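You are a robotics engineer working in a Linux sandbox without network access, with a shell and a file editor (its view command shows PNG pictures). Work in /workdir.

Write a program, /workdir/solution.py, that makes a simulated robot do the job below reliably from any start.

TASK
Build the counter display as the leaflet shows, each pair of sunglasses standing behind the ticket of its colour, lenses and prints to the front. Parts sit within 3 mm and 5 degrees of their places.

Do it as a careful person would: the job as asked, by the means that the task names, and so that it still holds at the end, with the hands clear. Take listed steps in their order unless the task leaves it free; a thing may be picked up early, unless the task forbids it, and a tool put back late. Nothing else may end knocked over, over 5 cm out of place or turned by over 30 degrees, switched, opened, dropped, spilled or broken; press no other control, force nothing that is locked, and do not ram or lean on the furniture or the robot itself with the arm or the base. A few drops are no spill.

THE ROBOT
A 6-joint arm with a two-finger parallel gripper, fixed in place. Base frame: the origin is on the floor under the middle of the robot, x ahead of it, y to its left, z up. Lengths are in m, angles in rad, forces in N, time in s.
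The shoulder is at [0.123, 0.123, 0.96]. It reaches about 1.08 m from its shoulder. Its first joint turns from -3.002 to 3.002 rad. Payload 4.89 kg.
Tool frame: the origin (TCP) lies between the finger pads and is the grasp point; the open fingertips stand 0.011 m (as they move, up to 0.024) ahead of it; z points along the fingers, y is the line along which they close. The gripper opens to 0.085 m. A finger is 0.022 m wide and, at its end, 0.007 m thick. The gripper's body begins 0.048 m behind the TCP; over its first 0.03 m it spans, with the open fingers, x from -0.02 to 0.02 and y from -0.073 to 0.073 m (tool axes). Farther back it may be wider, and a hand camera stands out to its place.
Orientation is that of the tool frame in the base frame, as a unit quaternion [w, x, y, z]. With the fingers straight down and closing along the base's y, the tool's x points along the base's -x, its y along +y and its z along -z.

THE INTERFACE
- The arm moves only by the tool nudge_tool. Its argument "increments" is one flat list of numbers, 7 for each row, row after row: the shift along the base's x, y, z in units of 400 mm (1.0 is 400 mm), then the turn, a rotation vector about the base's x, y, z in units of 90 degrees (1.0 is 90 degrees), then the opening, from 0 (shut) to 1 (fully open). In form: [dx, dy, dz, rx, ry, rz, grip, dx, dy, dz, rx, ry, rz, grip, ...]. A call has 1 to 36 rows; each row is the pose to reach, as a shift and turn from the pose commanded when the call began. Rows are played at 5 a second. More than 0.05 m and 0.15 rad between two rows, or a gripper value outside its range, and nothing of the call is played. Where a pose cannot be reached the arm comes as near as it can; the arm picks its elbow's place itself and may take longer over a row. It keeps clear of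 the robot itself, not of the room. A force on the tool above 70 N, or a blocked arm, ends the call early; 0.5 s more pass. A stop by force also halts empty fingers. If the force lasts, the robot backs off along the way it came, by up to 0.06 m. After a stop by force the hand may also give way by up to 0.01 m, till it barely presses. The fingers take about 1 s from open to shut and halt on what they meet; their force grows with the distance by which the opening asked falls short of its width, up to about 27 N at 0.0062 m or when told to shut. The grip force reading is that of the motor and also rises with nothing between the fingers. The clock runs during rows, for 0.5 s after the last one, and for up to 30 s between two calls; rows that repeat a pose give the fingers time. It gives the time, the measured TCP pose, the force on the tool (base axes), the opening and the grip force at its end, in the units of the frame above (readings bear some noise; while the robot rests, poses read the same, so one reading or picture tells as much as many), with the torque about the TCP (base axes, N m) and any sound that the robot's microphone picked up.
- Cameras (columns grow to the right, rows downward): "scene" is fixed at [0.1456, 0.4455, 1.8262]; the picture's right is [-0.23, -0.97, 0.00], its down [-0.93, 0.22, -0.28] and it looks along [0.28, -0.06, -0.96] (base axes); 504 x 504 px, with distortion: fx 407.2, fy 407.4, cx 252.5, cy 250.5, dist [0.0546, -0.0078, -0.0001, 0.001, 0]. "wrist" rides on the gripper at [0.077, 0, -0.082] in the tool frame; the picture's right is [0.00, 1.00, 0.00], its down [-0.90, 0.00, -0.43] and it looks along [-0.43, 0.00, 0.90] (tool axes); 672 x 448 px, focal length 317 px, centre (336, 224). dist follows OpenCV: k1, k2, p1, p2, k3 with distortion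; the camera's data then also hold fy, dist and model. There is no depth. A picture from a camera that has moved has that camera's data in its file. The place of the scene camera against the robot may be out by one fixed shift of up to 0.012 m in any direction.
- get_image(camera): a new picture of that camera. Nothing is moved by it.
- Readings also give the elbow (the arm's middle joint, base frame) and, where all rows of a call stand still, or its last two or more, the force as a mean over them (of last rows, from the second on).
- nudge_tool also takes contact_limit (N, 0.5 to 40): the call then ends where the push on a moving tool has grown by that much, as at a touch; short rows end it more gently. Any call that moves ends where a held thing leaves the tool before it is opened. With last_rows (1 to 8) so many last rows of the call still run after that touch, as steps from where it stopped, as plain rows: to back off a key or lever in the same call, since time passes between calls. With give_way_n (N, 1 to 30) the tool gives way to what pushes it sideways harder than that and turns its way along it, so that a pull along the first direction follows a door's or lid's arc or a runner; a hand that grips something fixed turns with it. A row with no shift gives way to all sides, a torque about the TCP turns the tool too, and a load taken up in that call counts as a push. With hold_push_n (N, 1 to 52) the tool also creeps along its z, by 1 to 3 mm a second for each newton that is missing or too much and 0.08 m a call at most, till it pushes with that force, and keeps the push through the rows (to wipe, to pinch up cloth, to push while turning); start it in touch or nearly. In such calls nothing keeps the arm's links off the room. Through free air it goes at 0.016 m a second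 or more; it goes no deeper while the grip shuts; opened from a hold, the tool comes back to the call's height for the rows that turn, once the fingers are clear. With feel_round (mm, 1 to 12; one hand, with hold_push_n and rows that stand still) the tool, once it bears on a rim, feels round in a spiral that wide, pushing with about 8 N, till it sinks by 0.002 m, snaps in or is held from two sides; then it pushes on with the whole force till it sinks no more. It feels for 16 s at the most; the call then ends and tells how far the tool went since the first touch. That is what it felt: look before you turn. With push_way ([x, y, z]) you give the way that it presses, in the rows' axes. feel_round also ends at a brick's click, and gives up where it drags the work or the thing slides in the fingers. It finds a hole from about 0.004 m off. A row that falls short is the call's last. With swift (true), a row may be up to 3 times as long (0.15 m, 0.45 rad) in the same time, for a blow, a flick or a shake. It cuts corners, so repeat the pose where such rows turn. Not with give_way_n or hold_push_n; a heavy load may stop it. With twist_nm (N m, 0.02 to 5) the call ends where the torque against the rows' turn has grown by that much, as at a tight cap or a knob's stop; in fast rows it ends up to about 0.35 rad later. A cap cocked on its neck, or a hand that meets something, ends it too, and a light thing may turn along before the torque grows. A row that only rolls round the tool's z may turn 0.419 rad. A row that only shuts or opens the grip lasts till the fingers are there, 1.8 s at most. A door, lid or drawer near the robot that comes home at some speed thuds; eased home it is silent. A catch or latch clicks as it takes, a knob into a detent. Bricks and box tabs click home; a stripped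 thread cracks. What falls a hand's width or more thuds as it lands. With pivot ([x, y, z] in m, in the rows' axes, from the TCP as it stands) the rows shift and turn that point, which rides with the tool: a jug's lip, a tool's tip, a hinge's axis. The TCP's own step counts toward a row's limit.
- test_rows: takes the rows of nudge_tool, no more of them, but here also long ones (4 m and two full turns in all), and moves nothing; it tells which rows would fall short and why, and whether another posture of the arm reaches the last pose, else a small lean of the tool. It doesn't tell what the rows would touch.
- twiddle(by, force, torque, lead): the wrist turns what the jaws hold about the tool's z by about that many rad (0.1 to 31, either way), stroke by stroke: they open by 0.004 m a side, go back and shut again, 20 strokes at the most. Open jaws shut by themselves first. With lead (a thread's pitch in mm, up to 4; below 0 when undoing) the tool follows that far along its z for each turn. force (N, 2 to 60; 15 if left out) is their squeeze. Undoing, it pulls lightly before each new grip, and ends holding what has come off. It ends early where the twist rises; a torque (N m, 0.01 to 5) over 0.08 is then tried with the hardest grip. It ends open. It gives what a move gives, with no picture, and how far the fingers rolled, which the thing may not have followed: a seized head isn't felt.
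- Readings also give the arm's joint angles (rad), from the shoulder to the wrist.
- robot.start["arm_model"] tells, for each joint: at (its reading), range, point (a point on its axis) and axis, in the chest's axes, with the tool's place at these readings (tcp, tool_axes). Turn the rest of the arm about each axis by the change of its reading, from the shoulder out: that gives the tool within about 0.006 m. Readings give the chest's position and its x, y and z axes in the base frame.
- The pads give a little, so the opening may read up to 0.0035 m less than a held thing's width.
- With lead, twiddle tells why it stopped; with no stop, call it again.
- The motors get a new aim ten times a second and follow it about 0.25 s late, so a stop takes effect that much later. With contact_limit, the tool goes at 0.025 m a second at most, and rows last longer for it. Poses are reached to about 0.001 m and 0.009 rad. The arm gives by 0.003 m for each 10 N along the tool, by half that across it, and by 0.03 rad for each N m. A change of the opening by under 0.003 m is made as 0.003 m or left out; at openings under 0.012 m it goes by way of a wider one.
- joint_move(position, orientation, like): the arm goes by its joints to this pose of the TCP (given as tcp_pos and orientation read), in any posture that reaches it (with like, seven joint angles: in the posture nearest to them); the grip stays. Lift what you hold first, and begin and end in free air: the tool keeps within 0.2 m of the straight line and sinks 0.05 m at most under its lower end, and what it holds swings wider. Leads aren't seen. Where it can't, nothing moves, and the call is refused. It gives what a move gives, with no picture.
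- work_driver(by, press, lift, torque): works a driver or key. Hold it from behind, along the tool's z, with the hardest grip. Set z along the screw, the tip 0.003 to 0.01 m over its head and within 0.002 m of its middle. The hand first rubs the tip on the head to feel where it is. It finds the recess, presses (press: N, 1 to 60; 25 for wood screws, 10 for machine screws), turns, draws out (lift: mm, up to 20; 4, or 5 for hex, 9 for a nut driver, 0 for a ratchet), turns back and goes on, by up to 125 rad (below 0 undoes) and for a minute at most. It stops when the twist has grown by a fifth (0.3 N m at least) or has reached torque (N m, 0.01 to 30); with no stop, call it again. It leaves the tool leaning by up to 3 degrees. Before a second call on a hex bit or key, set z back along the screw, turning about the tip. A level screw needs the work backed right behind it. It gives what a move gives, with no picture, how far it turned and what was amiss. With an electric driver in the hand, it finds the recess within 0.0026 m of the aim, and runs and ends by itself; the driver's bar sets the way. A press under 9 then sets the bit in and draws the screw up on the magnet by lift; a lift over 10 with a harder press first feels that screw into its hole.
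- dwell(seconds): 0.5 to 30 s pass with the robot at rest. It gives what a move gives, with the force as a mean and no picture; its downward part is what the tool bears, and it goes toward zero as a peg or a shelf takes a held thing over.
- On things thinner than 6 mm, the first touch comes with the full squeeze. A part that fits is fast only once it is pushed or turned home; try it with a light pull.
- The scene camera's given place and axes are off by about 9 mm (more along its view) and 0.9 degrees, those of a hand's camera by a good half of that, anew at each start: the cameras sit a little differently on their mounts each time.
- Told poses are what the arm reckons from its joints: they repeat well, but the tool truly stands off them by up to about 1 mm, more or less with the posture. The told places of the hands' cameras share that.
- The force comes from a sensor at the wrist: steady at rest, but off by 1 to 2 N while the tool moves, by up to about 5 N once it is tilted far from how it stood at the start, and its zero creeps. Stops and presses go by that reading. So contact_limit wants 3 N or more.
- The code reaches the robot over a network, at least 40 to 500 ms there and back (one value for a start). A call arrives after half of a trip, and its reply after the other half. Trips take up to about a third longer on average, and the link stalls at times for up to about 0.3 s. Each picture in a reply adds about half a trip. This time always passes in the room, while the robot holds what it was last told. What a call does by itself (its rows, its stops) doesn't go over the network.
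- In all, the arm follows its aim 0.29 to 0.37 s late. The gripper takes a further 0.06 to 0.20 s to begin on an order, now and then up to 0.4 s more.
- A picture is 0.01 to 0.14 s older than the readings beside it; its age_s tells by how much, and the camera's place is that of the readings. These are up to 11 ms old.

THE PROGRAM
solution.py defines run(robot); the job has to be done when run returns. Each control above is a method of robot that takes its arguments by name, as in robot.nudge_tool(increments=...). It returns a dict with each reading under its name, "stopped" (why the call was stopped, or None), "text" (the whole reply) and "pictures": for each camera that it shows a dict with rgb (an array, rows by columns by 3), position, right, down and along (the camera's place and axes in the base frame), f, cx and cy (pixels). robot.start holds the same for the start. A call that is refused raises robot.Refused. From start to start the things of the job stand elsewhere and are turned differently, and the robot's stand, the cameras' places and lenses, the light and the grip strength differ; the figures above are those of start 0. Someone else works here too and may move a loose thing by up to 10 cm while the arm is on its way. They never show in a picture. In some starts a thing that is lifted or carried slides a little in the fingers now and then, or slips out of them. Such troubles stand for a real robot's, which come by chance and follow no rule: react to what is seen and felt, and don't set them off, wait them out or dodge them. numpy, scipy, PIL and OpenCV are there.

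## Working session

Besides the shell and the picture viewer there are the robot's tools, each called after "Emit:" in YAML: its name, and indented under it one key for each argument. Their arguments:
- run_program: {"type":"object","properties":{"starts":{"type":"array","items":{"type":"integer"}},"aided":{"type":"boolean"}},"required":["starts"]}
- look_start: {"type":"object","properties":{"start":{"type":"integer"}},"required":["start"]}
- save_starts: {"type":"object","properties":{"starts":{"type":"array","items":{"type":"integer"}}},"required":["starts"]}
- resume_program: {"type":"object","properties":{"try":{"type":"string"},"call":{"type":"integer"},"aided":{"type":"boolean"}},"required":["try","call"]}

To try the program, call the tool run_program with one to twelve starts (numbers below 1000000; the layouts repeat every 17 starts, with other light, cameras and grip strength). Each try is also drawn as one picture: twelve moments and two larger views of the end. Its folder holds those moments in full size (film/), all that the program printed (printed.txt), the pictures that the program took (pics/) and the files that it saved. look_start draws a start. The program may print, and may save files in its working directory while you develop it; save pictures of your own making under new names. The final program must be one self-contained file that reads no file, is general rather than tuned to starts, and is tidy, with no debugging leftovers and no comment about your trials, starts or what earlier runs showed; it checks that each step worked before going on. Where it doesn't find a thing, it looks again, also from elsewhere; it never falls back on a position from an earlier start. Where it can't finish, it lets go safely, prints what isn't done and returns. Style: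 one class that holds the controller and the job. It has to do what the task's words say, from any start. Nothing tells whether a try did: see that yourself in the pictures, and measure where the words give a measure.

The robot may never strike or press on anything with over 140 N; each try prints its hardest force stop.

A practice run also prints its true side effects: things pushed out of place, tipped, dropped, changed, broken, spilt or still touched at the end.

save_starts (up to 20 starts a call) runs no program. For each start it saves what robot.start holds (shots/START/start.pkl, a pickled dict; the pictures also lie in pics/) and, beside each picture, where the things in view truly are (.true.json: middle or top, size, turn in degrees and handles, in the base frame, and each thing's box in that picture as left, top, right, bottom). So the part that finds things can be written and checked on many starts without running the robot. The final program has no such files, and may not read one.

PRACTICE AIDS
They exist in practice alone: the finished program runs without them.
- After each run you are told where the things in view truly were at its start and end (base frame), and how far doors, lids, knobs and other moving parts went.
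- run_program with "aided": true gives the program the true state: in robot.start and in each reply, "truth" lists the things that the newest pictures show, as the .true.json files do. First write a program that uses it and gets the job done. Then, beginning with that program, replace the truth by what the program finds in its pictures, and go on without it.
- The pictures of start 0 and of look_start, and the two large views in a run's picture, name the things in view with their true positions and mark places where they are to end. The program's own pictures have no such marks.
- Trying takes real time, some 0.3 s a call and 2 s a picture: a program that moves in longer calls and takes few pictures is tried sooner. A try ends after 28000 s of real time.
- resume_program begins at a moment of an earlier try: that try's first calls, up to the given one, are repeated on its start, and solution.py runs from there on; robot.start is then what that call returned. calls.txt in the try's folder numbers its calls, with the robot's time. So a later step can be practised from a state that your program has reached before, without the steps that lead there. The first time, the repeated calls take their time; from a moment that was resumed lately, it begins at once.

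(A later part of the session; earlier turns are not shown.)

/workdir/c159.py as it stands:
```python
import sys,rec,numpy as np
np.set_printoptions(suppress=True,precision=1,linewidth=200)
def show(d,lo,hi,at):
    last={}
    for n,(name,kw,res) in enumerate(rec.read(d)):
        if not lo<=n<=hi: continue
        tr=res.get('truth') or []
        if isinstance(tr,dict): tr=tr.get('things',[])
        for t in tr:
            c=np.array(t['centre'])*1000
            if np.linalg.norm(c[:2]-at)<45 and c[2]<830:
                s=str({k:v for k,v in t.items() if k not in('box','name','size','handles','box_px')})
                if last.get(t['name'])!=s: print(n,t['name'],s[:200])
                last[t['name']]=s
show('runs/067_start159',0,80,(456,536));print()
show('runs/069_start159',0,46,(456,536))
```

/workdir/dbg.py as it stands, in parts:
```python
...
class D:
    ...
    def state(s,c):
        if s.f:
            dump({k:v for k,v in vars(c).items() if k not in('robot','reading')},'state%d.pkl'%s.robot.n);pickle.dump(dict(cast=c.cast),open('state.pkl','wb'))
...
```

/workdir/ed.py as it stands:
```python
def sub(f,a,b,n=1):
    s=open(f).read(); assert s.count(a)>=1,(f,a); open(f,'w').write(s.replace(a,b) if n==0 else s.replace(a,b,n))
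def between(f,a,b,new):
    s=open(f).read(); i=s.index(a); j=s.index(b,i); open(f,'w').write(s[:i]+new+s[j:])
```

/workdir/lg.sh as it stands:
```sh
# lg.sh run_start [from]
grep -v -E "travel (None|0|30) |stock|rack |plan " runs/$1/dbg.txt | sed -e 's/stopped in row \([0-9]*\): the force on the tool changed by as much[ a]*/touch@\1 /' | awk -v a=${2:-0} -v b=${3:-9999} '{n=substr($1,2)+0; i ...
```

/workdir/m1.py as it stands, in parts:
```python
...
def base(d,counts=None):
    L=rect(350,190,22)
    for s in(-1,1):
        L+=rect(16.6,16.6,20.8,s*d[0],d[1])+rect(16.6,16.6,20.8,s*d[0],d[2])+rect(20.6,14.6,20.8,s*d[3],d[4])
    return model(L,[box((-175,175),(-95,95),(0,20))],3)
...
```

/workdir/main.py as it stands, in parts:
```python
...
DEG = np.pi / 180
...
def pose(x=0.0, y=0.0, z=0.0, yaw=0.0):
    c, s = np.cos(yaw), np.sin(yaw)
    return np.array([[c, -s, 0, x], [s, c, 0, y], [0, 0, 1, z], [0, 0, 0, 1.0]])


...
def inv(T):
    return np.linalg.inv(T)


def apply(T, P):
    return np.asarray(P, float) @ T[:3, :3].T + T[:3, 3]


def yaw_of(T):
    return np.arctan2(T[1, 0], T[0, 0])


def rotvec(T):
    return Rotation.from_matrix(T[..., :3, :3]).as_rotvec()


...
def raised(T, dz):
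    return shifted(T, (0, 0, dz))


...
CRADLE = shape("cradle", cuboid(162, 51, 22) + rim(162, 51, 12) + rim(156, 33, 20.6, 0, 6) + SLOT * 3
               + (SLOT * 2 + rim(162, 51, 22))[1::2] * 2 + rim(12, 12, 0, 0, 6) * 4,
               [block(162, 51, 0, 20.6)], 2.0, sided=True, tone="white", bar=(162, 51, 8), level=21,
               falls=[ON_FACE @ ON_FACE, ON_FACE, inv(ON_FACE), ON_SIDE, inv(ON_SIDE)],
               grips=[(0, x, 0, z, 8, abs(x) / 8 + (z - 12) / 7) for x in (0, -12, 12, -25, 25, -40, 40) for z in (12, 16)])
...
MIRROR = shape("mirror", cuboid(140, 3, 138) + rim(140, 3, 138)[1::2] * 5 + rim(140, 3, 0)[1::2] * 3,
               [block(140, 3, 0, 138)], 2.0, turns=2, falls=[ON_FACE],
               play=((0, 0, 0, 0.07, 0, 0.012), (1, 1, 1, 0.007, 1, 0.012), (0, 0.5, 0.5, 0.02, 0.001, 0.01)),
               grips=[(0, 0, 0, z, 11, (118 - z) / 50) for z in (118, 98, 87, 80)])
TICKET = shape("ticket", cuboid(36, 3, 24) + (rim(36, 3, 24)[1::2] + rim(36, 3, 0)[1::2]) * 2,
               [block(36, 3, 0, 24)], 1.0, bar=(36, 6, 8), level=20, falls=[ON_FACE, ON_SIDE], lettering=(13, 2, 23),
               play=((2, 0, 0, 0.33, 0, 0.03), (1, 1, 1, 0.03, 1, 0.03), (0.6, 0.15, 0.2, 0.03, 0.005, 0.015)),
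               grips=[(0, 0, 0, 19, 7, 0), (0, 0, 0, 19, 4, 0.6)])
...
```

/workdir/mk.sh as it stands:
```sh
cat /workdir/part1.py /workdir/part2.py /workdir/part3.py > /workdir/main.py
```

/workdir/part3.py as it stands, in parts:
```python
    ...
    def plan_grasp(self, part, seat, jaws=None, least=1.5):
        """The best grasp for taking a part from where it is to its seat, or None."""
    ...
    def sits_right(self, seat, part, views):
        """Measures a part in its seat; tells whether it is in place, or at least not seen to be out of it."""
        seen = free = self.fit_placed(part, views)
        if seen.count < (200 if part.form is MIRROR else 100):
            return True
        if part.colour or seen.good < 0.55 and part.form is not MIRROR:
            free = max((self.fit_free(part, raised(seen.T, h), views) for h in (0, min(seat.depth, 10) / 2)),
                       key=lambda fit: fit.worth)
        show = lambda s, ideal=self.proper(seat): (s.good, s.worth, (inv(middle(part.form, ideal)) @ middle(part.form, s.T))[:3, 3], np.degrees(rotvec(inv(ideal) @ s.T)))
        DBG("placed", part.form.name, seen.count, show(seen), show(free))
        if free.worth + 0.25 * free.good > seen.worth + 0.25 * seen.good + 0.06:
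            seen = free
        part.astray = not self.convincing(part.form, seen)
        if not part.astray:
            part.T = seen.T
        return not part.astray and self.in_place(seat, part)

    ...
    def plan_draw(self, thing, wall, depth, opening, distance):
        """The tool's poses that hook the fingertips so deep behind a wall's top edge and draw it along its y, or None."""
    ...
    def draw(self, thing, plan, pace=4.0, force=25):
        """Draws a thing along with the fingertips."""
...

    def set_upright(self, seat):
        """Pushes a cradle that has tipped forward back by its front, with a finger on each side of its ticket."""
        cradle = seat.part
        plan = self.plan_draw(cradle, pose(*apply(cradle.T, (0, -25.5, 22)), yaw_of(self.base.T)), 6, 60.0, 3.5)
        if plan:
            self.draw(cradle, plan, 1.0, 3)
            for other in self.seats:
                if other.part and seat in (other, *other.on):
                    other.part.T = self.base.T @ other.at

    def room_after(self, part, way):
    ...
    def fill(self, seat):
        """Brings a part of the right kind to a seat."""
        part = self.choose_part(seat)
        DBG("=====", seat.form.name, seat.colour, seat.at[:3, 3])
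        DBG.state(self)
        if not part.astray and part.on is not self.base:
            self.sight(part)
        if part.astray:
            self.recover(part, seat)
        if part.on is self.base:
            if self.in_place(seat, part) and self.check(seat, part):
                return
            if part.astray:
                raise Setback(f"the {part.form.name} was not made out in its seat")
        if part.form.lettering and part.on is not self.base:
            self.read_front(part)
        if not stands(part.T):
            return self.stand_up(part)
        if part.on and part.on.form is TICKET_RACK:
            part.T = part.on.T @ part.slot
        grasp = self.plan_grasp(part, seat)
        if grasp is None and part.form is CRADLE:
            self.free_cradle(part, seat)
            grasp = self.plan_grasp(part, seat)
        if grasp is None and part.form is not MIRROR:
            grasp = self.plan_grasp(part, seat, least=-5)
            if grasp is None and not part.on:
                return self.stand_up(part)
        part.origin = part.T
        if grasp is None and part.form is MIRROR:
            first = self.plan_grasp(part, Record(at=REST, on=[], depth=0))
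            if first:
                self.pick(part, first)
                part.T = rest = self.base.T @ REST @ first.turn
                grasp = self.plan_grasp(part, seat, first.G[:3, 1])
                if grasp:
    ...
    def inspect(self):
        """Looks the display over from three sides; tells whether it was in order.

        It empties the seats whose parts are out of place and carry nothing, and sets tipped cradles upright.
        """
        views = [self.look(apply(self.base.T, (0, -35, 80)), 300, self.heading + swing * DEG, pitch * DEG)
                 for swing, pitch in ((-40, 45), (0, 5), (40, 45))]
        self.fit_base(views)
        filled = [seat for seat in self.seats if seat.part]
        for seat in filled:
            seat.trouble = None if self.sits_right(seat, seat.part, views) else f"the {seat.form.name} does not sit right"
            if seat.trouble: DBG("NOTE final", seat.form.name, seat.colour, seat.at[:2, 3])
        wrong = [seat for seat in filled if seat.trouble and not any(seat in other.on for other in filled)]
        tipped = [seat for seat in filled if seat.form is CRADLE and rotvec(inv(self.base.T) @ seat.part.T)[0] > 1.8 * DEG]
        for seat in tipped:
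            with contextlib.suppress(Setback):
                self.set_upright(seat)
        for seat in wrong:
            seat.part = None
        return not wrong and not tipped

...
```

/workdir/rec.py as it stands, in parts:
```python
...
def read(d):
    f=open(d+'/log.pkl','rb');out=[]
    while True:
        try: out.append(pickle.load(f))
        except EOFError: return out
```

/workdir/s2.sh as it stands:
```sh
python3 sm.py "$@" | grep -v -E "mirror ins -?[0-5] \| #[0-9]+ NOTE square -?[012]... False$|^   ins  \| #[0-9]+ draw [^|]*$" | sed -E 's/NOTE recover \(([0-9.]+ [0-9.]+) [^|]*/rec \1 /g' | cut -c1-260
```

```bash
cd /workdir && sh lg.sh 066_start155 151 230 | cut -c1-160; sh lg.sh 066_start155 326 379 | grep -E "placed|insert|carrier|SETB|grasp|anchor"; sed -i 's/^show(.*//' c159.py; python3 - <<'E'
exec(open('/workdir/c159.py').read())
show('runs/066_start155',150,232,(571,511))
E
```

```text
#151 base 0.89 449 [-0.58 0.12 -0.33] -0.00
#151 NOTE recover (0.85 0.48 549 None [4.95 24.1 -56.8] [0.00 0.00 1.00]) (0.62 0.38 645 None [6.17 26.4 -52.9] [-0.90 -0.30 -0.10]) (0.58 0.38 584 None [5.15 2
#157 base 0.75 448 [0.21 -0.17 0.42] -0.06
#157 NOTE recover (0.93 0.52 540 None [0.04 -0.26 0.81] [-0.00 0.00 1.00]) (0.93 0.52 540 None [0.02 -0.26 0.84] [-0.00 0.00 1.00]) (0.88 0.47 540 None [-0.17 -
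#159 lettering ticket yellow 50.5 14.5 True
#159 grasp 46.3 [0.00 0.00 39.4] 0.00 17.0
#161 pregrasp 0.96 221 [0.14 0.41 -0.10] [0.00 -0.00 -0.94]
#164 gripped 2.90 3.00 [0.00 -0.50 1.10] [0.09 -0.19 -0.13]
#165 anchor 0.91 105 [-0.25 0.49 -0.00] -0.00
#167 held ticket  (0.23 0.90 [-0.07 0.16 0.16] -0.01) 
#169 held ticket  (0.26 0.91 [-0.02 -0.07 0.17] -0.01) 
#171 held ticket  (0.28 0.97 [-0.07 -0.11 0.16] -0.02) 
#171 base 0.83 65 [0.21 -0.47 -0.14] 0.17
#171 carrier cradle 0.61 514 [0.04 -2.14 0.82] [0.51 0.21 0.00]
#173 align [0.66 0.29 -0.20]
#174 align [-0.64 -0.81 -0.50]
#175 align [-0.04 0.09 0.90]
#176 insert (0 0) 6.00 [-0.40 -0.70 1.70] [0.25 -0.09 0.30]
#182 base 0.91 214 [-0.14 -0.14 -0.29] 0.00
#182 placed cradle 1192 (0.42 0.60 [-0.02 -3.44 1.02] [1.75 0.28 -1.13]) (0.89 0.71 [0.19 -1.53 0.36] [8.17 0.10 -0.00])
#182 placed ticket 300 (0.00 0.00 [0.04 -0.59 3.24] [-8.11 -0.10 0.01]) (0.82 0.45 [0.31 -3.83 -0.93] [-8.97 -0.76 -1.12])
#182 NOTE askew
#182 SETBACK the ticket does not sit right
#182 ===== ticket yellow [85.0 -81.5 57.0]
#182 grasp 10.2 [0.00 0.00 39.4] 0.00 25.0
#184 pregrasp 0.89 198 [-0.60 -0.10 -0.03] [0.37 -0.05 1.15]
#187 gripped 3.20 3.00 [2.30 2.90 1.70] [-0.54 -1.46 -0.58]
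#188 anchor 0.85 61 [-0.24 -0.02 0.00] -0.00
#190 held ticket  (0.23 0.89 [-0.07 -0.49 0.04] -0.03) 
#192 held ticket  (0.28 1.00 [-0.08 -0.11 0.06] -0.05) 
#194 held ticket  (0.28 1.00 [-0.10 -0.12 0.18] -0.03) 
#194 base 0.99 103 [0.13 -0.31 0.39] 0.04
#194 carrier cradle 0.93 406 [0.15 -0.40 0.47] [8.95 0.10 0.03]
#196 align [-0.27 0.13 -0.27]
#197 insert (0 0) 6.93 [-0.10 -0.70 1.60] [-0.10 0.30 -0.63]
#203 base 0.99 256 [-0.44 0.06 0.20] -0.01
#203 placed cradle 1201 (0.86 0.68 [0.14 -1.93 0.16] [9.62 0.04 -0.07]) (0.86 0.68 [0.14 -1.93 0.16] [9.62 0.04 -0.07])
#203 placed ticket 288 (0.00 0.00 [-0.52 1.41 0.59] [-9.50 -0.04 0.35]) (0.82 0.47 [-0.56 -2.13 0.01] [1.55 4.41 2.36])
#203 NOTE askew
#203 SETBACK the ticket does not sit right
#203 ===== ticket yellow [85.0 -81.5 57.0]
#203 grasp 9.51 [-2.83 0.00 39.2] 8.00 25.0
#205 pregrasp 0.62 151 [0.45 -0.54 0.17] [-0.19 0.36 1.84]
#208 gripped 3.20 3.00 [1.50 0.90 1.70] [-0.03 0.02 -0.62]
#209 anchor 0.80 70 [0.20 0.29 0.02] -0.00
#211 held ticket  (0.29 0.86 [-0.19 -0.01 -0.32] -0.01) 
#213 held ticket  (0.30 0.91 [-0.20 0.08 -0.38] -0.01) 
#215 held ticket  (0.31 0.91 [-0.13 0.10 -0.55] -0.01) 
#215 base 1.00 65 [-0.02 0.21 -0.20] 0.01
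#215 carrier cradle 0.78 539 [0.46 2.11 0.78] [9.28 0.05 -1.25]
#217 align [-0.45 0.19 0.44]
#218 align [0.35 0.39 -0.46]
#219 align [0.05 -0.51 0.34]
#220 align [0.35 0.19 -0.46]
#221 insert (0 0) 7.14 [-0.20 -0.30 2.20] [-0.47 -0.64 -0.78]
#222 align [0.05 0.29 0.14]
#223 insert (0 0) 6.04 [-0.40 -0.10 1.60] [0.33 0.26 0.22]
#230 base 0.95 235 [0.11 0.21 -0.54] 0.03
#230 placed cradle 1311 (0.52 0.55 [0.66 1.51 0.35] [9.55 -0.06 -0.52]) (0.88 0.73 [0.42 0.70 0.28] [-0.03 0.33 -0.45])
#230 placed ticket 261 (0.75 0.52 [-0.32 0.09 -3.53] [0.07 -0.34 -0.53]) (0.92 0.60 [-0.21 0.08 -0.59] [-0.35 -1.18 -0.59])
#230 ===== ticket pink [-85.0 -9.50 107.0]
#328 grasp 8.97 [0.00 0.00 39.4] 0.00 25.0
#330 pregrasp 0.97 96 [0.00 -0.00 0.00] [0.00 0.00 -0.00]
#334 anchor 0.65 54 [1.11 0.09 0.00] -0.00
#341 carrier cradle 0.84 538 [0.04 0.55 -0.20] [-0.33 0.07 -0.00]
#347 insert (0 0) 6.17 [0.60 -0.60 1.70] [-0.31 -0.34 0.13]
#354 placed cradle 1251 (0.91 0.72 [0.64 0.27 -0.50] [-0.02 0.14 -0.02]) (0.91 0.72 [0.64 0.27 -0.50] [-0.02 0.14 -0.02])
#354 placed ticket 292 (0.67 0.48 [1.03 -0.00 0.47] [-0.17 -0.01 -0.99]) (0.81 0.60 [-0.51 -0.01 2.67] [-0.33 10.6 -1.04])
#354 SETBACK the ticket does not sit right
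#354 grasp 9.66 [0.00 0.00 39.4] 0.00 25.0
#356 pregrasp 0.90 155 [-0.56 -0.34 -0.13] [-0.17 -0.06 1.39]
#360 anchor 0.88 59 [-0.09 0.09 -0.01] -0.01
#366 carrier cradle 0.82 537 [0.91 -0.04 -0.47] [0.07 0.12 -0.03]
#372 insert (0 0) 6.33 [0.40 -0.80 1.80] [-0.12 -0.35 -0.03]
#379 placed cradle 1332 (0.91 0.72 [0.30 -0.07 0.36] [-0.32 0.08 -0.10]) (0.91 0.72 [0.30 -0.07 0.36] [-0.32 0.08 -0.10])
#379 placed ticket 278 (0.79 0.59 [-0.32 -0.21 -0.53] [0.06 0.02 0.26]) (0.78 0.59 [-0.36 -0.28 -0.58] [-0.81 0.53 0.52])
150 short post {'centre': [0.574, 0.515, 0.769], 'yaw': -130.0, 'tilt': 0, 'foot_top_z': [0.746, 0.791]}
150 display cradle {'centre': [0.57, 0.511, 0.793], 'yaw': -40.0, 'tilt': 0, 'foot_top_z': [0.782, 0.804]}
163 short post {'centre': [0.574, 0.515, 0.769], 'yaw': -131.0, 'tilt': 0, 'foot_top_z': [0.746, 0.792]}
163 display cradle {'centre': [0.569, 0.511, 0.794], 'yaw': -41.0, 'tilt': 6, 'foot_top_z': [0.775, 0.812]}
164 short post {'centre': [0.574, 0.515, 0.769], 'yaw': -130.0, 'tilt': 2, 'foot_top_z': [0.746, 0.792]}
164 display cradle {'centre': [0.569, 0.509, 0.793], 'yaw': -40.0, 'tilt': 8, 'foot_top_z': [0.778, 0.808]}
166 display cradle {'centre': [0.569, 0.509, 0.793], 'yaw': -40.0, 'tilt': 8, 'foot_top_z': [0.779, 0.808]}
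170 yellow ticket {'centre': [0.544, 0.478, 0.823], 'yaw': -40.0, 'tilt': 0, 'foot_top_z': [0.811, 0.835]}
171 yellow ticket {'centre': [0.544, 0.478, 0.823], 'yaw': -40.0, 'tilt': 0, 'foot_top_z': [0.811, 0.836]}
172 yellow ticket {'centre': [0.556, 0.494, 0.825], 'yaw': -40.0, 'tilt': 0, 'foot_top_z': [0.813, 0.837]}
173 yellow ticket {'centre': [0.557, 0.493, 0.819], 'yaw': -40.0, 'tilt': 0, 'foot_top_z': [0.807, 0.831]}
174 yellow ticket {'centre': [0.556, 0.493, 0.819], 'yaw': -40.0, 'tilt': 0, 'foot_top_z': [0.807, 0.831]}
175 yellow ticket {'centre': [0.556, 0.494, 0.82], 'yaw': -40.0, 'tilt': 0, 'foot_top_z': [0.808, 0.832]}
176 yellow ticket {'centre': [0.556, 0.494, 0.815], 'yaw': -40.0, 'tilt': 0, 'foot_top_z': [0.803, 0.827]}
177 yellow ticket {'centre': [0.555, 0.492, 0.806], 'yaw': -40.0, 'tilt': 14, 'foot_top_z': [0.794, 0.818]}
187 short post {'centre': [0.573, 0.514, 0.769], 'yaw': -130.0, 'tilt': 5, 'foot_top_z': [0.746, 0.793]}
187 display cradle {'centre': [0.568, 0.508, 0.793], 'yaw': -40.0, 'tilt': 12, 'foot_top_z': [0.777, 0.809]}
187 yellow ticket {'centre': [0.554, 0.491, 0.806], 'yaw': -40.0, 'tilt': 3, 'foot_top_z': [0.794, 0.818]}
189 short post {'centre': [0.574, 0.515, 0.769], 'yaw': -130.0, 'tilt': 3, 'foot_top_z': [0.746, 0.792]}
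189 display cradle {'centre': [0.569, 0.509, 0.793], 'yaw': -40.0, 'tilt': 10, 'foot_top_z': [0.778, 0.808]}
193 yellow ticket {'centre': [0.544, 0.479, 0.824], 'yaw': -40.0, 'tilt': 1, 'foot_top_z': [0.812, 0.836]}
195 yellow ticket {'centre': [0.557, 0.493, 0.822], 'yaw': -40.0, 'tilt': 1, 'foot_top_z': [0.81, 0.834]}
196 yellow ticket {'centre': [0.556, 0.493, 0.817], 'yaw': -40.0, 'tilt': 1, 'foot_top_z': [0.805, 0.829]}
197 yellow ticket {'centre': [0.556, 0.493, 0.814], 'yaw': -40.0, 'tilt': 1, 'foot_top_z': [0.802, 0.826]}
198 yellow ticket {'centre': [0.555, 0.492, 0.806], 'yaw': -40.0, 'tilt': 10, 'foot_top_z': [0.793, 0.818]}
199 yellow ticket {'centre': [0.554, 0.491, 0.805], 'yaw': -40.0, 'tilt': 16, 'foot_top_z': [0.793, 0.817]}
200 yellow ticket {'centre': [0.554, 0.491, 0.805], 'yaw': -40.0, 'tilt': 16, 'foot_top_z': [0.794, 0.817]}
208 short post {'centre': [0.573, 0.514, 0.769], 'yaw': -129.0, 'tilt': 4, 'foot_top_z': [0.746, 0.793]}
208 display cradle {'centre': [0.568, 0.508, 0.793], 'yaw': -37.0, 'tilt': 13, 'foot_top_z': [0.775, 0.811]}
208 yellow ticket {'centre': [0.554, 0.49, 0.805], 'yaw': -36.0, 'tilt': 14, 'foot_top_z': [0.793, 0.817]}
209 yellow ticket {'centre': [0.554, 0.49, 0.805], 'yaw': -36.0, 'tilt': 13, 'foot_top_z': [0.793, 0.817]}
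210 short post {'centre': [0.574, 0.515, 0.769], 'yaw': -131.0, 'tilt': 0, 'foot_top_z': [0.746, 0.791]}
210 display cradle {'centre': [0.571, 0.511, 0.793], 'yaw': -41.0, 'tilt': 0, 'foot_top_z': [0.782, 0.804]}
214 yellow ticket {'centre': [0.543, 0.479, 0.823], 'yaw': -40.0, 'tilt': 5, 'foot_top_z': [0.81, 0.837]}
216 yellow ticket {'centre': [0.557, 0.495, 0.82], 'yaw': -41.0, 'tilt': 5, 'foot_top_z': [0.806, 0.833]}
217 display cradle {'centre': [0.57, 0.511, 0.793], 'yaw': -41.0, 'tilt': 4, 'foot_top_z': [0.78, 0.806]}
217 yellow ticket {'centre': [0.556, 0.495, 0.815], 'yaw': -41.0, 'tilt': 5, 'foot_top_z': [0.802, 0.829]}
218 short post {'centre': [0.574, 0.515, 0.769], 'yaw': -131.0, 'tilt': 1, 'foot_top_z': [0.746, 0.792]}
218 display cradle {'centre': [0.57, 0.511, 0.793], 'yaw': -41.0, 'tilt': 1, 'foot_top_z': [0.782, 0.804]}
218 yellow ticket {'centre': [0.558, 0.496, 0.815], 'yaw': -42.0, 'tilt': 5, 'foot_top_z': [0.801, 0.828]}
219 short post {'centre': [0.574, 0.515, 0.769], 'yaw': -131.0, 'tilt': 0, 'foot_top_z': [0.746, 0.792]}
219 display cradle {'centre': [0.57, 0.511, 0.793], 'yaw': -41.0, 'tilt': 3, 'foot_top_z': [0.78, 0.806]}
219 yellow ticket {'centre': [0.557, 0.495, 0.816], 'yaw': -41.0, 'tilt': 5, 'foot_top_z': [0.802, 0.829]}
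220 short post {'centre': [0.574, 0.515, 0.769], 'yaw': -131.0, 'tilt': 1, 'foot_top_z': [0.746, 0.792]}
220 display cradle {'centre': [0.57, 0.511, 0.793], 'yaw': -41.0, 'tilt': 1, 'foot_top_z': [0.782, 0.804]}
220 yellow ticket {'centre': [0.558, 0.495, 0.815], 'yaw': -41.0, 'tilt': 5, 'foot_top_z': [0.801, 0.829]}
221 display cradle {'centre': [0.57, 0.51, 0.793], 'yaw': -41.0, 'tilt': 7, 'foot_top_z': [0.779, 0.808]}
221 yellow ticket {'centre': [0.557, 0.494, 0.812], 'yaw': -41.0, 'tilt': 5, 'foot_top_z': [0.799, 0.826]}
222 short post {'centre': [0.574, 0.515, 0.769], 'yaw': -131.0, 'tilt': 0, 'foot_top_z': [0.746, 0.791]}
222 display cradle {'centre': [0.57, 0.511, 0.793], 'yaw': -41.0, 'tilt': 4, 'foot_top_z': [0.78, 0.806]}
222 yellow ticket {'centre': [0.557, 0.496, 0.815], 'yaw': -41.0, 'tilt': 5, 'foot_top_z': [0.802, 0.829]}
223 short post {'centre': [0.574, 0.515, 0.769], 'yaw': -130.0, 'tilt': 0, 'foot_top_z': [0.746, 0.792]}
223 display cradle {'centre': [0.57, 0.51, 0.793], 'yaw': -41.0, 'tilt': 3, 'foot_top_z': [0.78, 0.806]}
223 yellow ticket {'centre': [0.557, 0.496, 0.811], 'yaw': -41.0, 'tilt': 5, 'foot_top_z': [0.798, 0.825]}
224 short post {'centre': [0.574, 0.515, 0.769], 'yaw': -130.0, 'tilt': 0, 'foot_top_z': [0.746, 0.791]}
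224 display cradle {'centre': [0.571, 0.511, 0.793], 'yaw': -40.0, 'tilt': 0, 'foot_top_z': [0.782, 0.804]}
224 yellow ticket {'centre': [0.558, 0.496, 0.809], 'yaw': -40.0, 'tilt': 0, 'foot_top_z': [0.797, 0.821]}
```

```bash
cd /workdir && python3 - <<'E'
from ed import sub
sub('part3.py','''    def set_upright(self, seat):
        """Pushes a cradle that has tipped forward back by its front, with a finger on each side of its ticket."""
        cradle = seat.part
        plan = self.plan_draw(cradle, pose(*apply(cradle.T, (0, -25.5, 22)), yaw_of(self.base.T)), 6, 60.0, 3.5)
        if plan:
            self.draw(cradle, plan, 1.0, 3)
            for other in self.seats:
                if other.part and seat in (other, *other.on):
                    other.part.T = self.base.T @ other.at
''','''    def tipped(self, seats):
        """Those of the seats whose cradles lean forward on their posts."""
        return [seat for seat in seats if seat.form is CRADLE and rotvec(inv(self.base.T) @ seat.part.T)[0] > 1.8 * DEG]

    def set_upright(self, seat):
        """Pushes a tipped cradle back and up by its front, with a finger on each side of its ticket."""
        cradle = seat.part
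        distance = 4 + 30 * rotvec(inv(self.base.T) @ cradle.T)[0]
        plan = self.plan_draw(cradle, pose(*apply(cradle.T, (0, -25.5, 22)), yaw_of(self.base.T)), distance + 3, 60.0, distance)
        if plan is None:
            return
        plan.way[-1] = raised(plan.way[-1], distance + 4)
        with contextlib.suppress(Setback):
            self.draw(cradle, plan, 1.0, 3)
            for other, part in itertools.product(self.seats, self.things):
                if seat in (other, *other.on) and part.slot is other.at and not part.astray:
                    part.T = self.base.T @ other.at
''')
sub('part3.py','''        tipped = [seat for seat in filled if seat.form is CRADLE and rotvec(inv(self.base.T) @ seat.part.T)[0] > 1.8 * DEG]
        for seat in tipped:
            with contextlib.suppress(Setback):
                self.set_upright(seat)
''','''        tipped = self.tipped(filled)
        for seat in tipped:
            self.set_upright(seat)
''')
sub('part3.py','''        DBG.state(self)
        if not part.astray and part.on is not self.base:
''','''        DBG.state(self)
        for below in self.tipped(seat.on):
            self.set_upright(below)
        if not part.astray and part.on is not self.base:
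''')
sub('part3.py','''        if grasp is None and part.form is not MIRROR:
            grasp = self.plan_grasp(part, seat, least=-5)
''','''        if grasp is None and part.form is not MIRROR:
            if part.on or part.form is not TICKET:
                grasp = self.plan_grasp(part, seat, least=-5)
''')
sub('part3.py','''if part.colour or seen.good < 0.55 and part.form is not MIRROR:''','''if part.colour or seen.good < {MIRROR: 0, CRADLE: 0.75}.get(part.form, 0.55):''')
E
sh mk.sh; grep -n "slot" part3.py | grep -v "slot_places\|slot's" | cut -c1-150; for r in 061_start152 062_start161 060_start135; do echo $r; grep -n -B1 -A3 " draw " runs/$r/dbg.txt | cut -c1-120 | tail -12; ls runs/$r/state*.pkl | sed 's/.*state//' | sort -n | tail -7 | tr '\n' ' '; echo; done
```

```text
90:                    part = thing_at(form, rack.T @ at, None, rack, slot=at, sunk=rack.form.size[2] - at[2, 3])
99:            vacant = not any(t.on is part.on and t.slot is part.slot for t in self.things)
102:                part.T, part.home = seen.T, (part.on, part.slot, part.sunk)
106:        """Fits a part that stands in a hole or slot, where it may lean."""
107:        form, others, T = part.form, self.around(part), part.on.T @ part.slot
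252:        """Fits of a part in or over its seat and its rack's slot, where they are near."""
260:                part.T, part.on, part.slot = on.T @ at, on, at
352:        part.T, (part.on, part.slot, part.sunk) = best.T, best.place
370:            part.slot = part.slot @ flip
452:        """Corrects a part's pose by a picture from just above it. A ticket is taken as upright in its rack's slot."""
460:            seen.T = seen.T @ part.slot
804:        part.on, part.slot, part.sunk, part.astray = self.base, seat.at, seat.depth, False
853:            part.on, part.slot, part.sunk = part.home
854:        goal = part.on.T @ part.slot if part.on else part.origin
990:                if seat in (other, *other.on) and part.slot is other.at and not part.astray:
1092:            part.T = part.on.T @ part.slot
061_start152
502-#551 placed sunglasses 1171 (0.65 0.46 [0.46 0.61 -0.04] [-0.78 0.03 -0.09]) (0.62 0.46 [0.31 0.81 0.39] [0.62 0.36 
503:#551 draw [2.40 2.55 0.00] 5.00
504-#551 travel 0 0 2.33 [60.0 20.8]
505-#555 drawn [-0.50 -2.00 1.00] [0.28 0.29 -0.61]
506:#557 draw [2.40 2.55 0.00] 5.00
507-#557 travel 30 0 1.50 [19.8 12.4]
508-#561 drawn [-0.50 -0.60 0.40] [1.24 0.08 -0.48]
509-#563 travel None 0 5.74 [20.1 60.0]
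441.pkl 447.pkl 471.pkl 494.pkl 521.pkl 545.pkl 563.pkl 
062_start161
544-#594 placed sunglasses 1166 (0.71 0.48 [-0.47 0.41 0.03] [-0.82 0.03 -0.21]) (0.70 0.47 [-0.49 0.61 0.27] [0.19 0.12
545:#594 draw [2.21 2.71 0.00] 5.00
546-#594 travel 0 0 3.09 [60.0 21.4]
547-#598   move stopped in row 9: the force on the tool changed by as much a [-1.20 -0.33 0.49] gap 60.5 F [0.00 -0.50 0
548-#598 drawn [0.00 -0.50 0.90] [0.97 0.72 -0.58]
479.pkl 485.pkl 508.pkl 534.pkl 562.pkl 588.pkl 600.pkl 
060_start135
547-#607 placed sunglasses 1169 (0.63 0.45 [0.17 1.09 0.02] [-1.33 0.21 0.47]) (0.61 0.45 [0.24 1.48 0.15] [-0.17 0.30 -
548:#607 draw [2.40 2.55 0.00] 5.00
549-#607 travel 0 0 0.98 [60.0 19.4]
550-#611 drawn [-0.60 -1.70 0.50] [0.65 0.13 -0.14]
551-#613 travel None 0 0.41 [20.5 60.0]
494.pkl 500.pkl 523.pkl 551.pkl 575.pkl 601.pkl 613.pkl 
```

Emit:
resume_program:
  try: "067_start159"
  call: 598
  aided: true

```text
start 159: the program ran to its end; ended at 1396 s after 124 calls; force stops 0; side effects: none; picture: runs/070_start159/film.png
truly, at the start (base frame, m): display base middle [0.561, 0.522, 0.751], turned -45.0 degrees; short post middle [0.647, 0.299, 0.763], turned -81.0 degrees; display cradle middle [0.217, 0.601, 0.751], turned 127.0 degrees; blue ticket middle [0.462, 0.322, 0.757], turned -50.0 degrees; blue sunglasses middle [0.779, 0.276, 0.764], turned -53.0 degrees; short post middle [0.683, 0.12, 0.763], turned -121.0 degrees; display cradle middle [0.282, 0.663, 0.751], turned -44.0 degrees; yellow ticket middle [0.424, 0.368, 0.757], turned -50.0 degrees; yellow sunglasses middle [0.828, 0.355, 0.764], turned -51.0 degrees; tall post middle [0.835, 0.144, 0.794], turned -40.0 degrees; display cradle middle [0.36, 0.717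, 0.751], turned -51.0 degrees; pink ticket middle [0.386, 0.414, 0.757], turned -50.0 degrees; pink sunglasses middle [0.608, 0.189, 0.764], turned 98.0 degrees; tall post middle [0.867, 0.182, 0.794], turned -40.0 degrees; display cradle middle [0.556, 0.862, 0.751], turned -162.0 degrees; green ticket middle [0.501, 0.276, 0.757], turned -50.0 degrees
truly, at the end (base frame, m): display base middle [0.561, 0.522, 0.751], turned -45.0 degrees; display cradle middle [0.508, 0.589, 0.843], turned -45.0 degrees; blue ticket middle [0.444, 0.524, 0.809], turned -45.0 degrees; blue sunglasses middle [0.461, 0.543, 0.822], turned -46.0 degrees; display cradle middle [0.578, 0.417, 0.793], turned -44.0 degrees; yellow ticket middle [0.565, 0.404, 0.809], turned -44.0 degrees; yellow sunglasses middle [0.583, 0.423, 0.822], turned -46.0 degrees; tall post middle [0.512, 0.593, 0.794], turned -45.0 degrees; display cradle middle [0.458, 0.538, 0.793], turned -45.0 degrees; pink ticket middle [0.494, 0.575, 0.859], turned -45.0 degrees; pink sunglasses middle [0.511, 0.593, 0.872], turned -46.0 degrees; tall post middle [0.633, 0.473, 0.794], turned 45.0 degrees; display cradle middle [0.63, 0.469, 0.843], turned -45.0 degrees; green ticket middle [0.616, 0.455, 0.859], turned -45.0 degrees; green sunglasses middle [0.633, 0.473, 0.872], turned -45.0 degrees; grooved upright middle [0.56, 0.627, 0.829], turned 135.0 degrees
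```

```bash
cd /workdir && sh s2.sh 070 | head; sh lg.sh 070_start159 7 20 | grep -E "draw|cradle|move"; echo "[dict(state='061_start152/state545'),dict(state='062_start161/state588'),dict(state='060_start135/state601')]" > resume.txt
```

```text
== 070_start159 
   ins  | #7 NOTE final cradle None [-85.0 -62.0] | #7 draw [5.26 5.28 0.00] 10.00
  truth n=17 bad=0 
#7 placed cradle 2179 (0.88 0.72 [0.12 -1.81 0.50] [6.59 0.02 0.01]) (0.88 0.72 [0.12 -1.81 0.50] [6.59 0.02 0.01])
#7 NOTE final cradle None [-85.0 -62.0]
#7 placed cradle 2237 (0.92 0.71 [0.64 0.39 0.12] [0.22 0.05 0.39]) (0.92 0.71 [0.64 0.39 0.12] [0.22 0.05 0.39])
#7 placed cradle 2386 (0.91 0.66 [-0.28 0.62 0.26] [-0.02 0.07 0.01]) (0.91 0.66 [-0.28 0.62 0.26] [-0.02 0.07 0.01])
#7 placed cradle 2052 (0.88 0.70 [0.47 1.22 0.02] [-0.05 -0.06 0.03]) (0.88 0.70 [0.47 1.22 0.02] [-0.05 -0.06 0.03])
#7 draw [5.26 5.28 0.00] 10.00
#11 drawn [-0.50 -1.40 -0.80] [-0.04 0.00 0.17]
#19 placed cradle 1985 (0.92 0.71 [0.28 0.32 0.33] [-0.19 0.06 0.03]) (0.92 0.71 [0.28 0.32 0.33] [-0.19 0.06 0.03])
#19 placed cradle 2184 (0.90 0.71 [0.66 0.34 0.25] [0.25 0.02 0.42]) (0.90 0.71 [0.66 0.34 0.25] [0.25 0.02 0.42])
#19 placed cradle 2391 (0.89 0.66 [-0.09 0.51 0.15] [-0.08 0.14 0.03]) (0.89 0.66 [-0.09 0.51 0.15] [-0.08 0.14 0.03])
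#19 placed cradle 2050 (0.88 0.70 [0.59 1.12 0.00] [-0.07 -0.04 0.06]) (0.88 0.70 [0.59 1.12 0.00] [-0.07 -0.04 0.06])
```

Emit:
resume_program:
  try: "061_start152"
  call: 545
  aided: true

```text
start 152: the program ran to its end; ended at 1506 s after 55 calls; force stops 0; side effects: none; picture: runs/071_start152/film.png
truly, at the start (base frame, m): display base middle [0.599, 0.517, 0.751], turned -43.0 degrees; short post middle [0.571, 0.264, 0.763], turned 147.0 degrees; display cradle middle [0.177, 0.605, 0.751], turned -56.0 degrees; blue ticket middle [0.446, 0.334, 0.757], turned -42.0 degrees; blue sunglasses middle [0.782, 0.287, 0.764], turned -32.0 degrees; short post middle [0.96, 0.367, 0.763], turned 149.0 degrees; display cradle middle [0.284, 0.625, 0.751], turned -39.0 degrees; yellow ticket middle [0.401, 0.374, 0.757], turned -42.0 degrees; yellow sunglasses middle [0.879, 0.436, 0.764], turned -51.0 degrees; tall post middle [0.894, 0.21, 0.794], turned -42.0 degrees; display cradle middle [0.341, 0.713, 0.751], turned -37.0 degrees; pink ticket middle [0.357, 0.414, 0.757], turned -42.0 degrees; pink sunglasses middle [0.614, 0.149, 0.764], turned -52.0 degrees; tall post middle [0.927, 0.247, 0.794], turned -42.0 degrees; display cradle middle [0.458, 0.778, 0.751], turned 124.0 degrees; green ticket middle [0.491, 0.294, 0.757], turned -42.0 degrees
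truly, at the end (base frame, m): display base middle [0.599, 0.517, 0.751], turned -43.0 degrees; display cradle middle [0.668, 0.466, 0.843], turned -43.0 degrees; blue ticket middle [0.481, 0.516, 0.809], turned -43.0 degrees; blue sunglasses middle [0.499, 0.535, 0.822], turned -44.0 degrees; display cradle middle [0.619, 0.414, 0.793], turned -43.0 degrees; yellow ticket middle [0.605, 0.4, 0.809], turned -43.0 degrees; yellow sunglasses middle [0.623, 0.42, 0.822], turned -44.0 degrees; tall post middle [0.548, 0.587, 0.794], turned -43.0 degrees; display cradle middle [0.543, 0.582, 0.843], turned -43.0 degrees; pink ticket middle [0.528, 0.567, 0.857], turned -43.0 degrees; pink sunglasses middle [0.545, 0.585, 0.872], turned -44.0 degrees; tall post middle [0.672, 0.47, 0.794], turned 47.0 degrees; display cradle middle [0.495, 0.53, 0.793], turned -43.0 degrees; green ticket middle [0.655, 0.451, 0.859], turned -43.0 degrees; green sunglasses middle [0.672, 0.47, 0.872], turned -43.0 degrees; grooved upright middle [0.595, 0.622, 0.829], turned -43.0 degrees
Not done: step 6, cradle: the cradle does not sit right.
```

Emit:
resume_program:
  try: "060_start135"
  call: 601
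  aided: true

```text
start 135: the program ran to its end; ended at 1410 s after 52 calls; force stops 0; side effects: none; picture: runs/072_start135/film.png
truly, at the start (base frame, m): display base middle [0.599, 0.517, 0.751], turned -43.0 degrees; short post middle [0.571, 0.264, 0.763], turned 147.0 degrees; display cradle middle [0.177, 0.605, 0.751], turned -56.0 degrees; blue ticket middle [0.446, 0.334, 0.757], turned -42.0 degrees; blue sunglasses middle [0.782, 0.287, 0.764], turned -32.0 degrees; short post middle [0.96, 0.367, 0.763], turned 149.0 degrees; display cradle middle [0.284, 0.625, 0.751], turned -39.0 degrees; yellow ticket middle [0.401, 0.374, 0.757], turned -42.0 degrees; yellow sunglasses middle [0.879, 0.436, 0.764], turned -51.0 degrees; tall post middle [0.894, 0.21, 0.794], turned -42.0 degrees; display cradle middle [0.341, 0.713, 0.751], turned -37.0 degrees; pink ticket middle [0.357, 0.414, 0.757], turned -42.0 degrees; pink sunglasses middle [0.614, 0.149, 0.764], turned -52.0 degrees; tall post middle [0.927, 0.247, 0.794], turned -42.0 degrees; display cradle middle [0.458, 0.778, 0.751], turned 124.0 degrees; green ticket middle [0.491, 0.294, 0.757], turned -42.0 degrees
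truly, at the end (base frame, m): display base middle [0.599, 0.517, 0.751], turned -43.0 degrees; display cradle middle [0.668, 0.466, 0.843], turned -43.0 degrees; blue ticket middle [0.482, 0.515, 0.809], turned -43.0 degrees; blue sunglasses middle [0.498, 0.534, 0.822], turned -45.0 degrees; display cradle middle [0.619, 0.414, 0.793], turned -43.0 degrees; yellow ticket middle [0.605, 0.4, 0.809], turned -43.0 degrees; yellow sunglasses middle [0.622, 0.418, 0.822], turned -44.0 degrees; tall post middle [0.548, 0.586, 0.794], turned -43.0 degrees; display cradle middle [0.495, 0.53, 0.793], turned -43.0 degrees; pink ticket middle [0.53, 0.568, 0.859], turned -43.0 degrees; pink sunglasses middle [0.548, 0.587, 0.872], turned -45.0 degrees; tall post middle [0.672, 0.471, 0.794], turned 47.0 degrees; display cradle middle [0.544, 0.582, 0.843], turned -44.0 degrees; green ticket middle [0.655, 0.452, 0.859], turned -43.0 degrees; green sunglasses middle [0.672, 0.47, 0.872], turned -43.0 degrees; grooved upright middle [0.595, 0.622, 0.829], turned -43.0 degrees
```

```bash
cd /workdir && for r in 071_start152 072_start135; do sh s2.sh ${r%%_*} | head; sh lg.sh $r 0 60 | grep -E "draw|cradle|move|NOTE" | cut -c1-100; done
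```

```text
== 071_start152 Not done: step 6, cradle: the cradle does not sit right.
   ins  | #7 draw [3.66 3.89 0.00] 5.00 | #13 draw [3.61 3.84 0.00] 5.00 | #25 NOTE final cradle None [-85.0 10.0] | #25 draw [3.52 3.75 0.00] 5.00 | #37 NOTE final cradle None [-85.0 10.0] | #43 NOTE final cradle None [-85.0 10.0] | #49 NOTE final cradle None
  truth n=15 bad=3 display cradle [-0. -1.  0.] yaw0 tilt5; pink ticket [-1. -2. -2.] yaw0 tilt5; pink sunglasses [-1. -3.  0.] yaw-1 tilt5
#7 placed cradle 1478 (0.86 0.70 [0.10 0.63 0.24] [0.72 0.18 0.07]) (0.86 0.70 [0.10 0.63 0.24] [0.7
#7 placed cradle 1709 (0.86 0.68 [-0.59 -0.93 -0.04] [2.57 0.03 -0.02]) (0.86 0.68 [-0.59 -0.93 -0.0
#7 placed cradle 1772 (0.73 0.66 [-0.59 -0.40 0.26] [2.43 0.27 0.10]) (0.76 0.67 [-0.57 0.11 0.79] [
#7 placed cradle 1510 (0.79 0.68 [0.11 0.45 0.02] [0.70 0.06 -0.00]) (0.79 0.68 [0.11 0.45 0.02] [0.
#7 draw [3.66 3.89 0.00] 5.00
#11 drawn [-0.50 -0.60 0.60] [0.65 0.11 0.45]
#13 draw [3.61 3.84 0.00] 5.00
#17 drawn [-0.30 -1.10 0.00] [-0.51 0.35 0.12]
#25 placed cradle 1479 (0.82 0.70 [0.20 0.64 0.34] [0.45 0.18 -0.04]) (0.82 0.70 [0.20 0.64 0.34] [0
#25 placed cradle 1680 (0.74 0.69 [-0.32 -0.72 -0.25] [2.19 0.01 0.06]) (0.86 0.70 [-0.29 -0.39 0.34
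#25 placed cradle 1782 (0.64 0.63 [-0.26 -1.71 -0.43] [0.76 -0.01 -0.09]) (0.79 0.66 [-0.33 0.03 1.6
#25 NOTE final cradle None [-85.0 10.0]
#25 placed cradle 1527 (0.77 0.69 [0.23 0.33 0.24] [0.76 0.02 -0.00]) (0.77 0.69 [0.23 0.33 0.24] [0
#25 draw [3.52 3.75 0.00] 5.00
#29 drawn [-2.10 -1.60 0.10] [0.20 -0.64 0.23]
#37 placed cradle 1467 (0.84 0.71 [0.12 0.50 0.52] [0.56 0.18 0.01]) (0.84 0.71 [0.12 0.50 0.52] [0.
#37 placed cradle 1653 (0.84 0.69 [-0.13 0.52 0.18] [0.26 -0.03 0.09]) (0.84 0.69 [-0.13 0.52 0.18] 
#37 placed cradle 1755 (0.82 0.67 [-0.44 -0.15 1.67] [8.29 0.16 0.04]) (0.82 0.67 [-0.44 -0.15 1.67]
#37 NOTE final cradle None [-85.0 10.0]
#37 placed cradle 1525 (0.81 0.69 [0.24 0.35 0.47] [1.06 -0.03 -0.06]) (0.81 0.69 [0.24 0.35 0.47] [
#43 placed cradle 1514 (0.86 0.70 [-0.11 0.63 0.46] [0.38 0.21 -0.10]) (0.86 0.70 [-0.11 0.63 0.46] 
#43 placed cradle 1606 (0.85 0.69 [-0.18 0.45 0.29] [0.64 0.03 0.06]) (0.85 0.69 [-0.18 0.45 0.29] [
#43 placed cradle 1750 (0.75 0.67 [-0.43 0.01 1.78] [8.34 0.24 -0.24]) (0.79 0.68 [-0.45 -0.03 1.39]
#43 NOTE final cradle None [-85.0 10.0]
#43 placed cradle 1515 (0.72 0.69 [0.06 0.25 0.45] [1.06 -0.02 -0.08]) (0.72 0.69 [0.09 0.28 0.52] [
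#49 placed cradle 1473 (0.81 0.70 [0.16 0.62 0.71] [0.52 0.21 -0.03]) (0.81 0.70 [0.16 0.62 0.71] [0
#49 placed cradle 1596 (0.86 0.69 [-0.11 0.48 0.53] [0.51 -0.00 0.05]) (0.86 0.69 [-0.11 0.48 0.53] 
#49 placed cradle 1755 (0.82 0.68 [-0.38 -0.10 1.89] [8.18 0.18 -0.03]) (0.82 0.68 [-0.38 -0.10 1.89
#49 NOTE final cradle None [-85.0 10.0]
#49 placed cradle 1523 (0.78 0.70 [0.25 0.22 0.74] [1.07 -0.08 -0.20]) (0.78 0.70 [0.25 0.22 0.74] [
#55 placed cradle 1474 (0.84 0.70 [0.27 0.55 0.48] [0.51 0.22 -0.02]) (0.84 0.70 [0.27 0.55 0.48] [0
#55 placed cradle 1606 (0.83 0.69 [-0.11 0.41 0.51] [0.88 0.03 0.12]) (0.83 0.69 [-0.11 0.41 0.51] [
#55 placed cradle 1759 (0.78 0.68 [-0.43 -0.18 1.70] [8.46 0.19 -0.22]) (0.78 0.68 [-0.43 -0.18 1.70
#55 NOTE final cradle None [-85.0 10.0]
#55 placed cradle 1510 (0.74 0.69 [0.48 0.13 0.60] [1.41 -0.00 -0.05]) (0.71 0.69 [0.46 0.37 0.79] [
== 072_start135 
   ins  | #7 draw [3.86 4.11 0.00] 5.00 | #25 NOTE final sunglasses pink [-85.0 15.3]
  truth n=15 bad=0 
#7 placed cradle 1437 (0.81 0.70 [0.82 0.36 -0.32] [1.04 0.16 -0.02]) (0.81 0.70 [0.82 0.36 -0.32] [
#7 placed cradle 1675 (0.83 0.68 [-0.08 -1.24 -0.24] [3.13 0.12 0.00]) (0.83 0.68 [-0.08 -1.24 -0.24
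#7 placed cradle 1767 (0.81 0.65 [-0.19 0.01 -0.06] [0.86 0.20 -0.17]) (0.81 0.65 [-0.19 0.01 -0.06]
#7 placed cradle 1419 (0.76 0.69 [-0.22 0.62 -0.03] [1.14 -0.03 0.16]) (0.76 0.69 [-0.22 0.62 -0.03]
#7 draw [3.86 4.11 0.00] 5.00
#11 drawn [-0.60 -1.70 -0.30] [0.56 0.63 0.04]
#19 placed cradle 1457 (0.81 0.71 [0.85 0.25 -0.03] [1.15 0.18 -0.08]) (0.81 0.71 [0.85 0.25 -0.03] 
#19 placed cradle 1641 (0.80 0.70 [-0.01 0.50 0.14] [0.18 0.07 -0.26]) (0.80 0.70 [-0.01 0.50 0.14] 
#19 placed cradle 1747 (0.79 0.65 [-0.12 -0.11 0.23] [0.86 0.21 -0.24]) (0.79 0.65 [-0.12 -0.11 0.23
#19 placed cradle 1507 (0.74 0.69 [-0.09 0.50 0.17] [1.13 -0.08 0.11]) (0.73 0.69 [-0.07 0.55 0.36] 
#25 placed cradle 1445 (0.84 0.70 [0.71 0.28 0.06] [1.07 0.23 -0.08]) (0.84 0.70 [0.71 0.28 0.06] [1
#25 placed cradle 1616 (0.78 0.69 [-0.04 0.46 0.00] [0.18 0.07 -0.33]) (0.78 0.69 [-0.04 0.46 0.00] 
#25 placed cradle 1732 (0.75 0.65 [-0.17 -0.04 0.32] [0.85 0.28 -0.22]) (0.75 0.65 [-0.17 -0.04 0.32
#25 placed cradle 1521 (0.76 0.69 [-0.22 0.58 0.22] [1.33 -0.13 -0.09]) (0.76 0.69 [-0.22 0.58 0.22]
#25 NOTE final sunglasses pink [-85.0 15.3]
#37 carrier cradle 0.75 329 [-0.74 0.28 0.54] [0.56 0.22 -0.04]
#46 placed cradle 912 (0.83 0.64 [-0.39 0.55 -0.26] [0.65 0.19 -0.32]) (0.83 0.64 [-0.39 0.55 -0.26]
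#52 placed cradle 1446 (0.84 0.69 [0.68 0.23 0.05] [1.25 0.30 -0.01]) (0.84 0.69 [0.68 0.23 0.05] [1
#52 placed cradle 1626 (0.80 0.70 [-0.08 0.43 0.15] [0.48 0.11 -0.22]) (0.80 0.70 [-0.08 0.43 0.15] 
#52 placed cradle 1761 (0.79 0.64 [-0.31 -0.14 0.13] [0.84 0.22 -0.12]) (0.79 0.64 [-0.31 -0.14 0.13
#52 placed cradle 1523 (0.73 0.70 [-0.35 0.60 0.08] [1.48 -0.22 -0.13]) (0.73 0.70 [-0.34 0.63 0.14]
```

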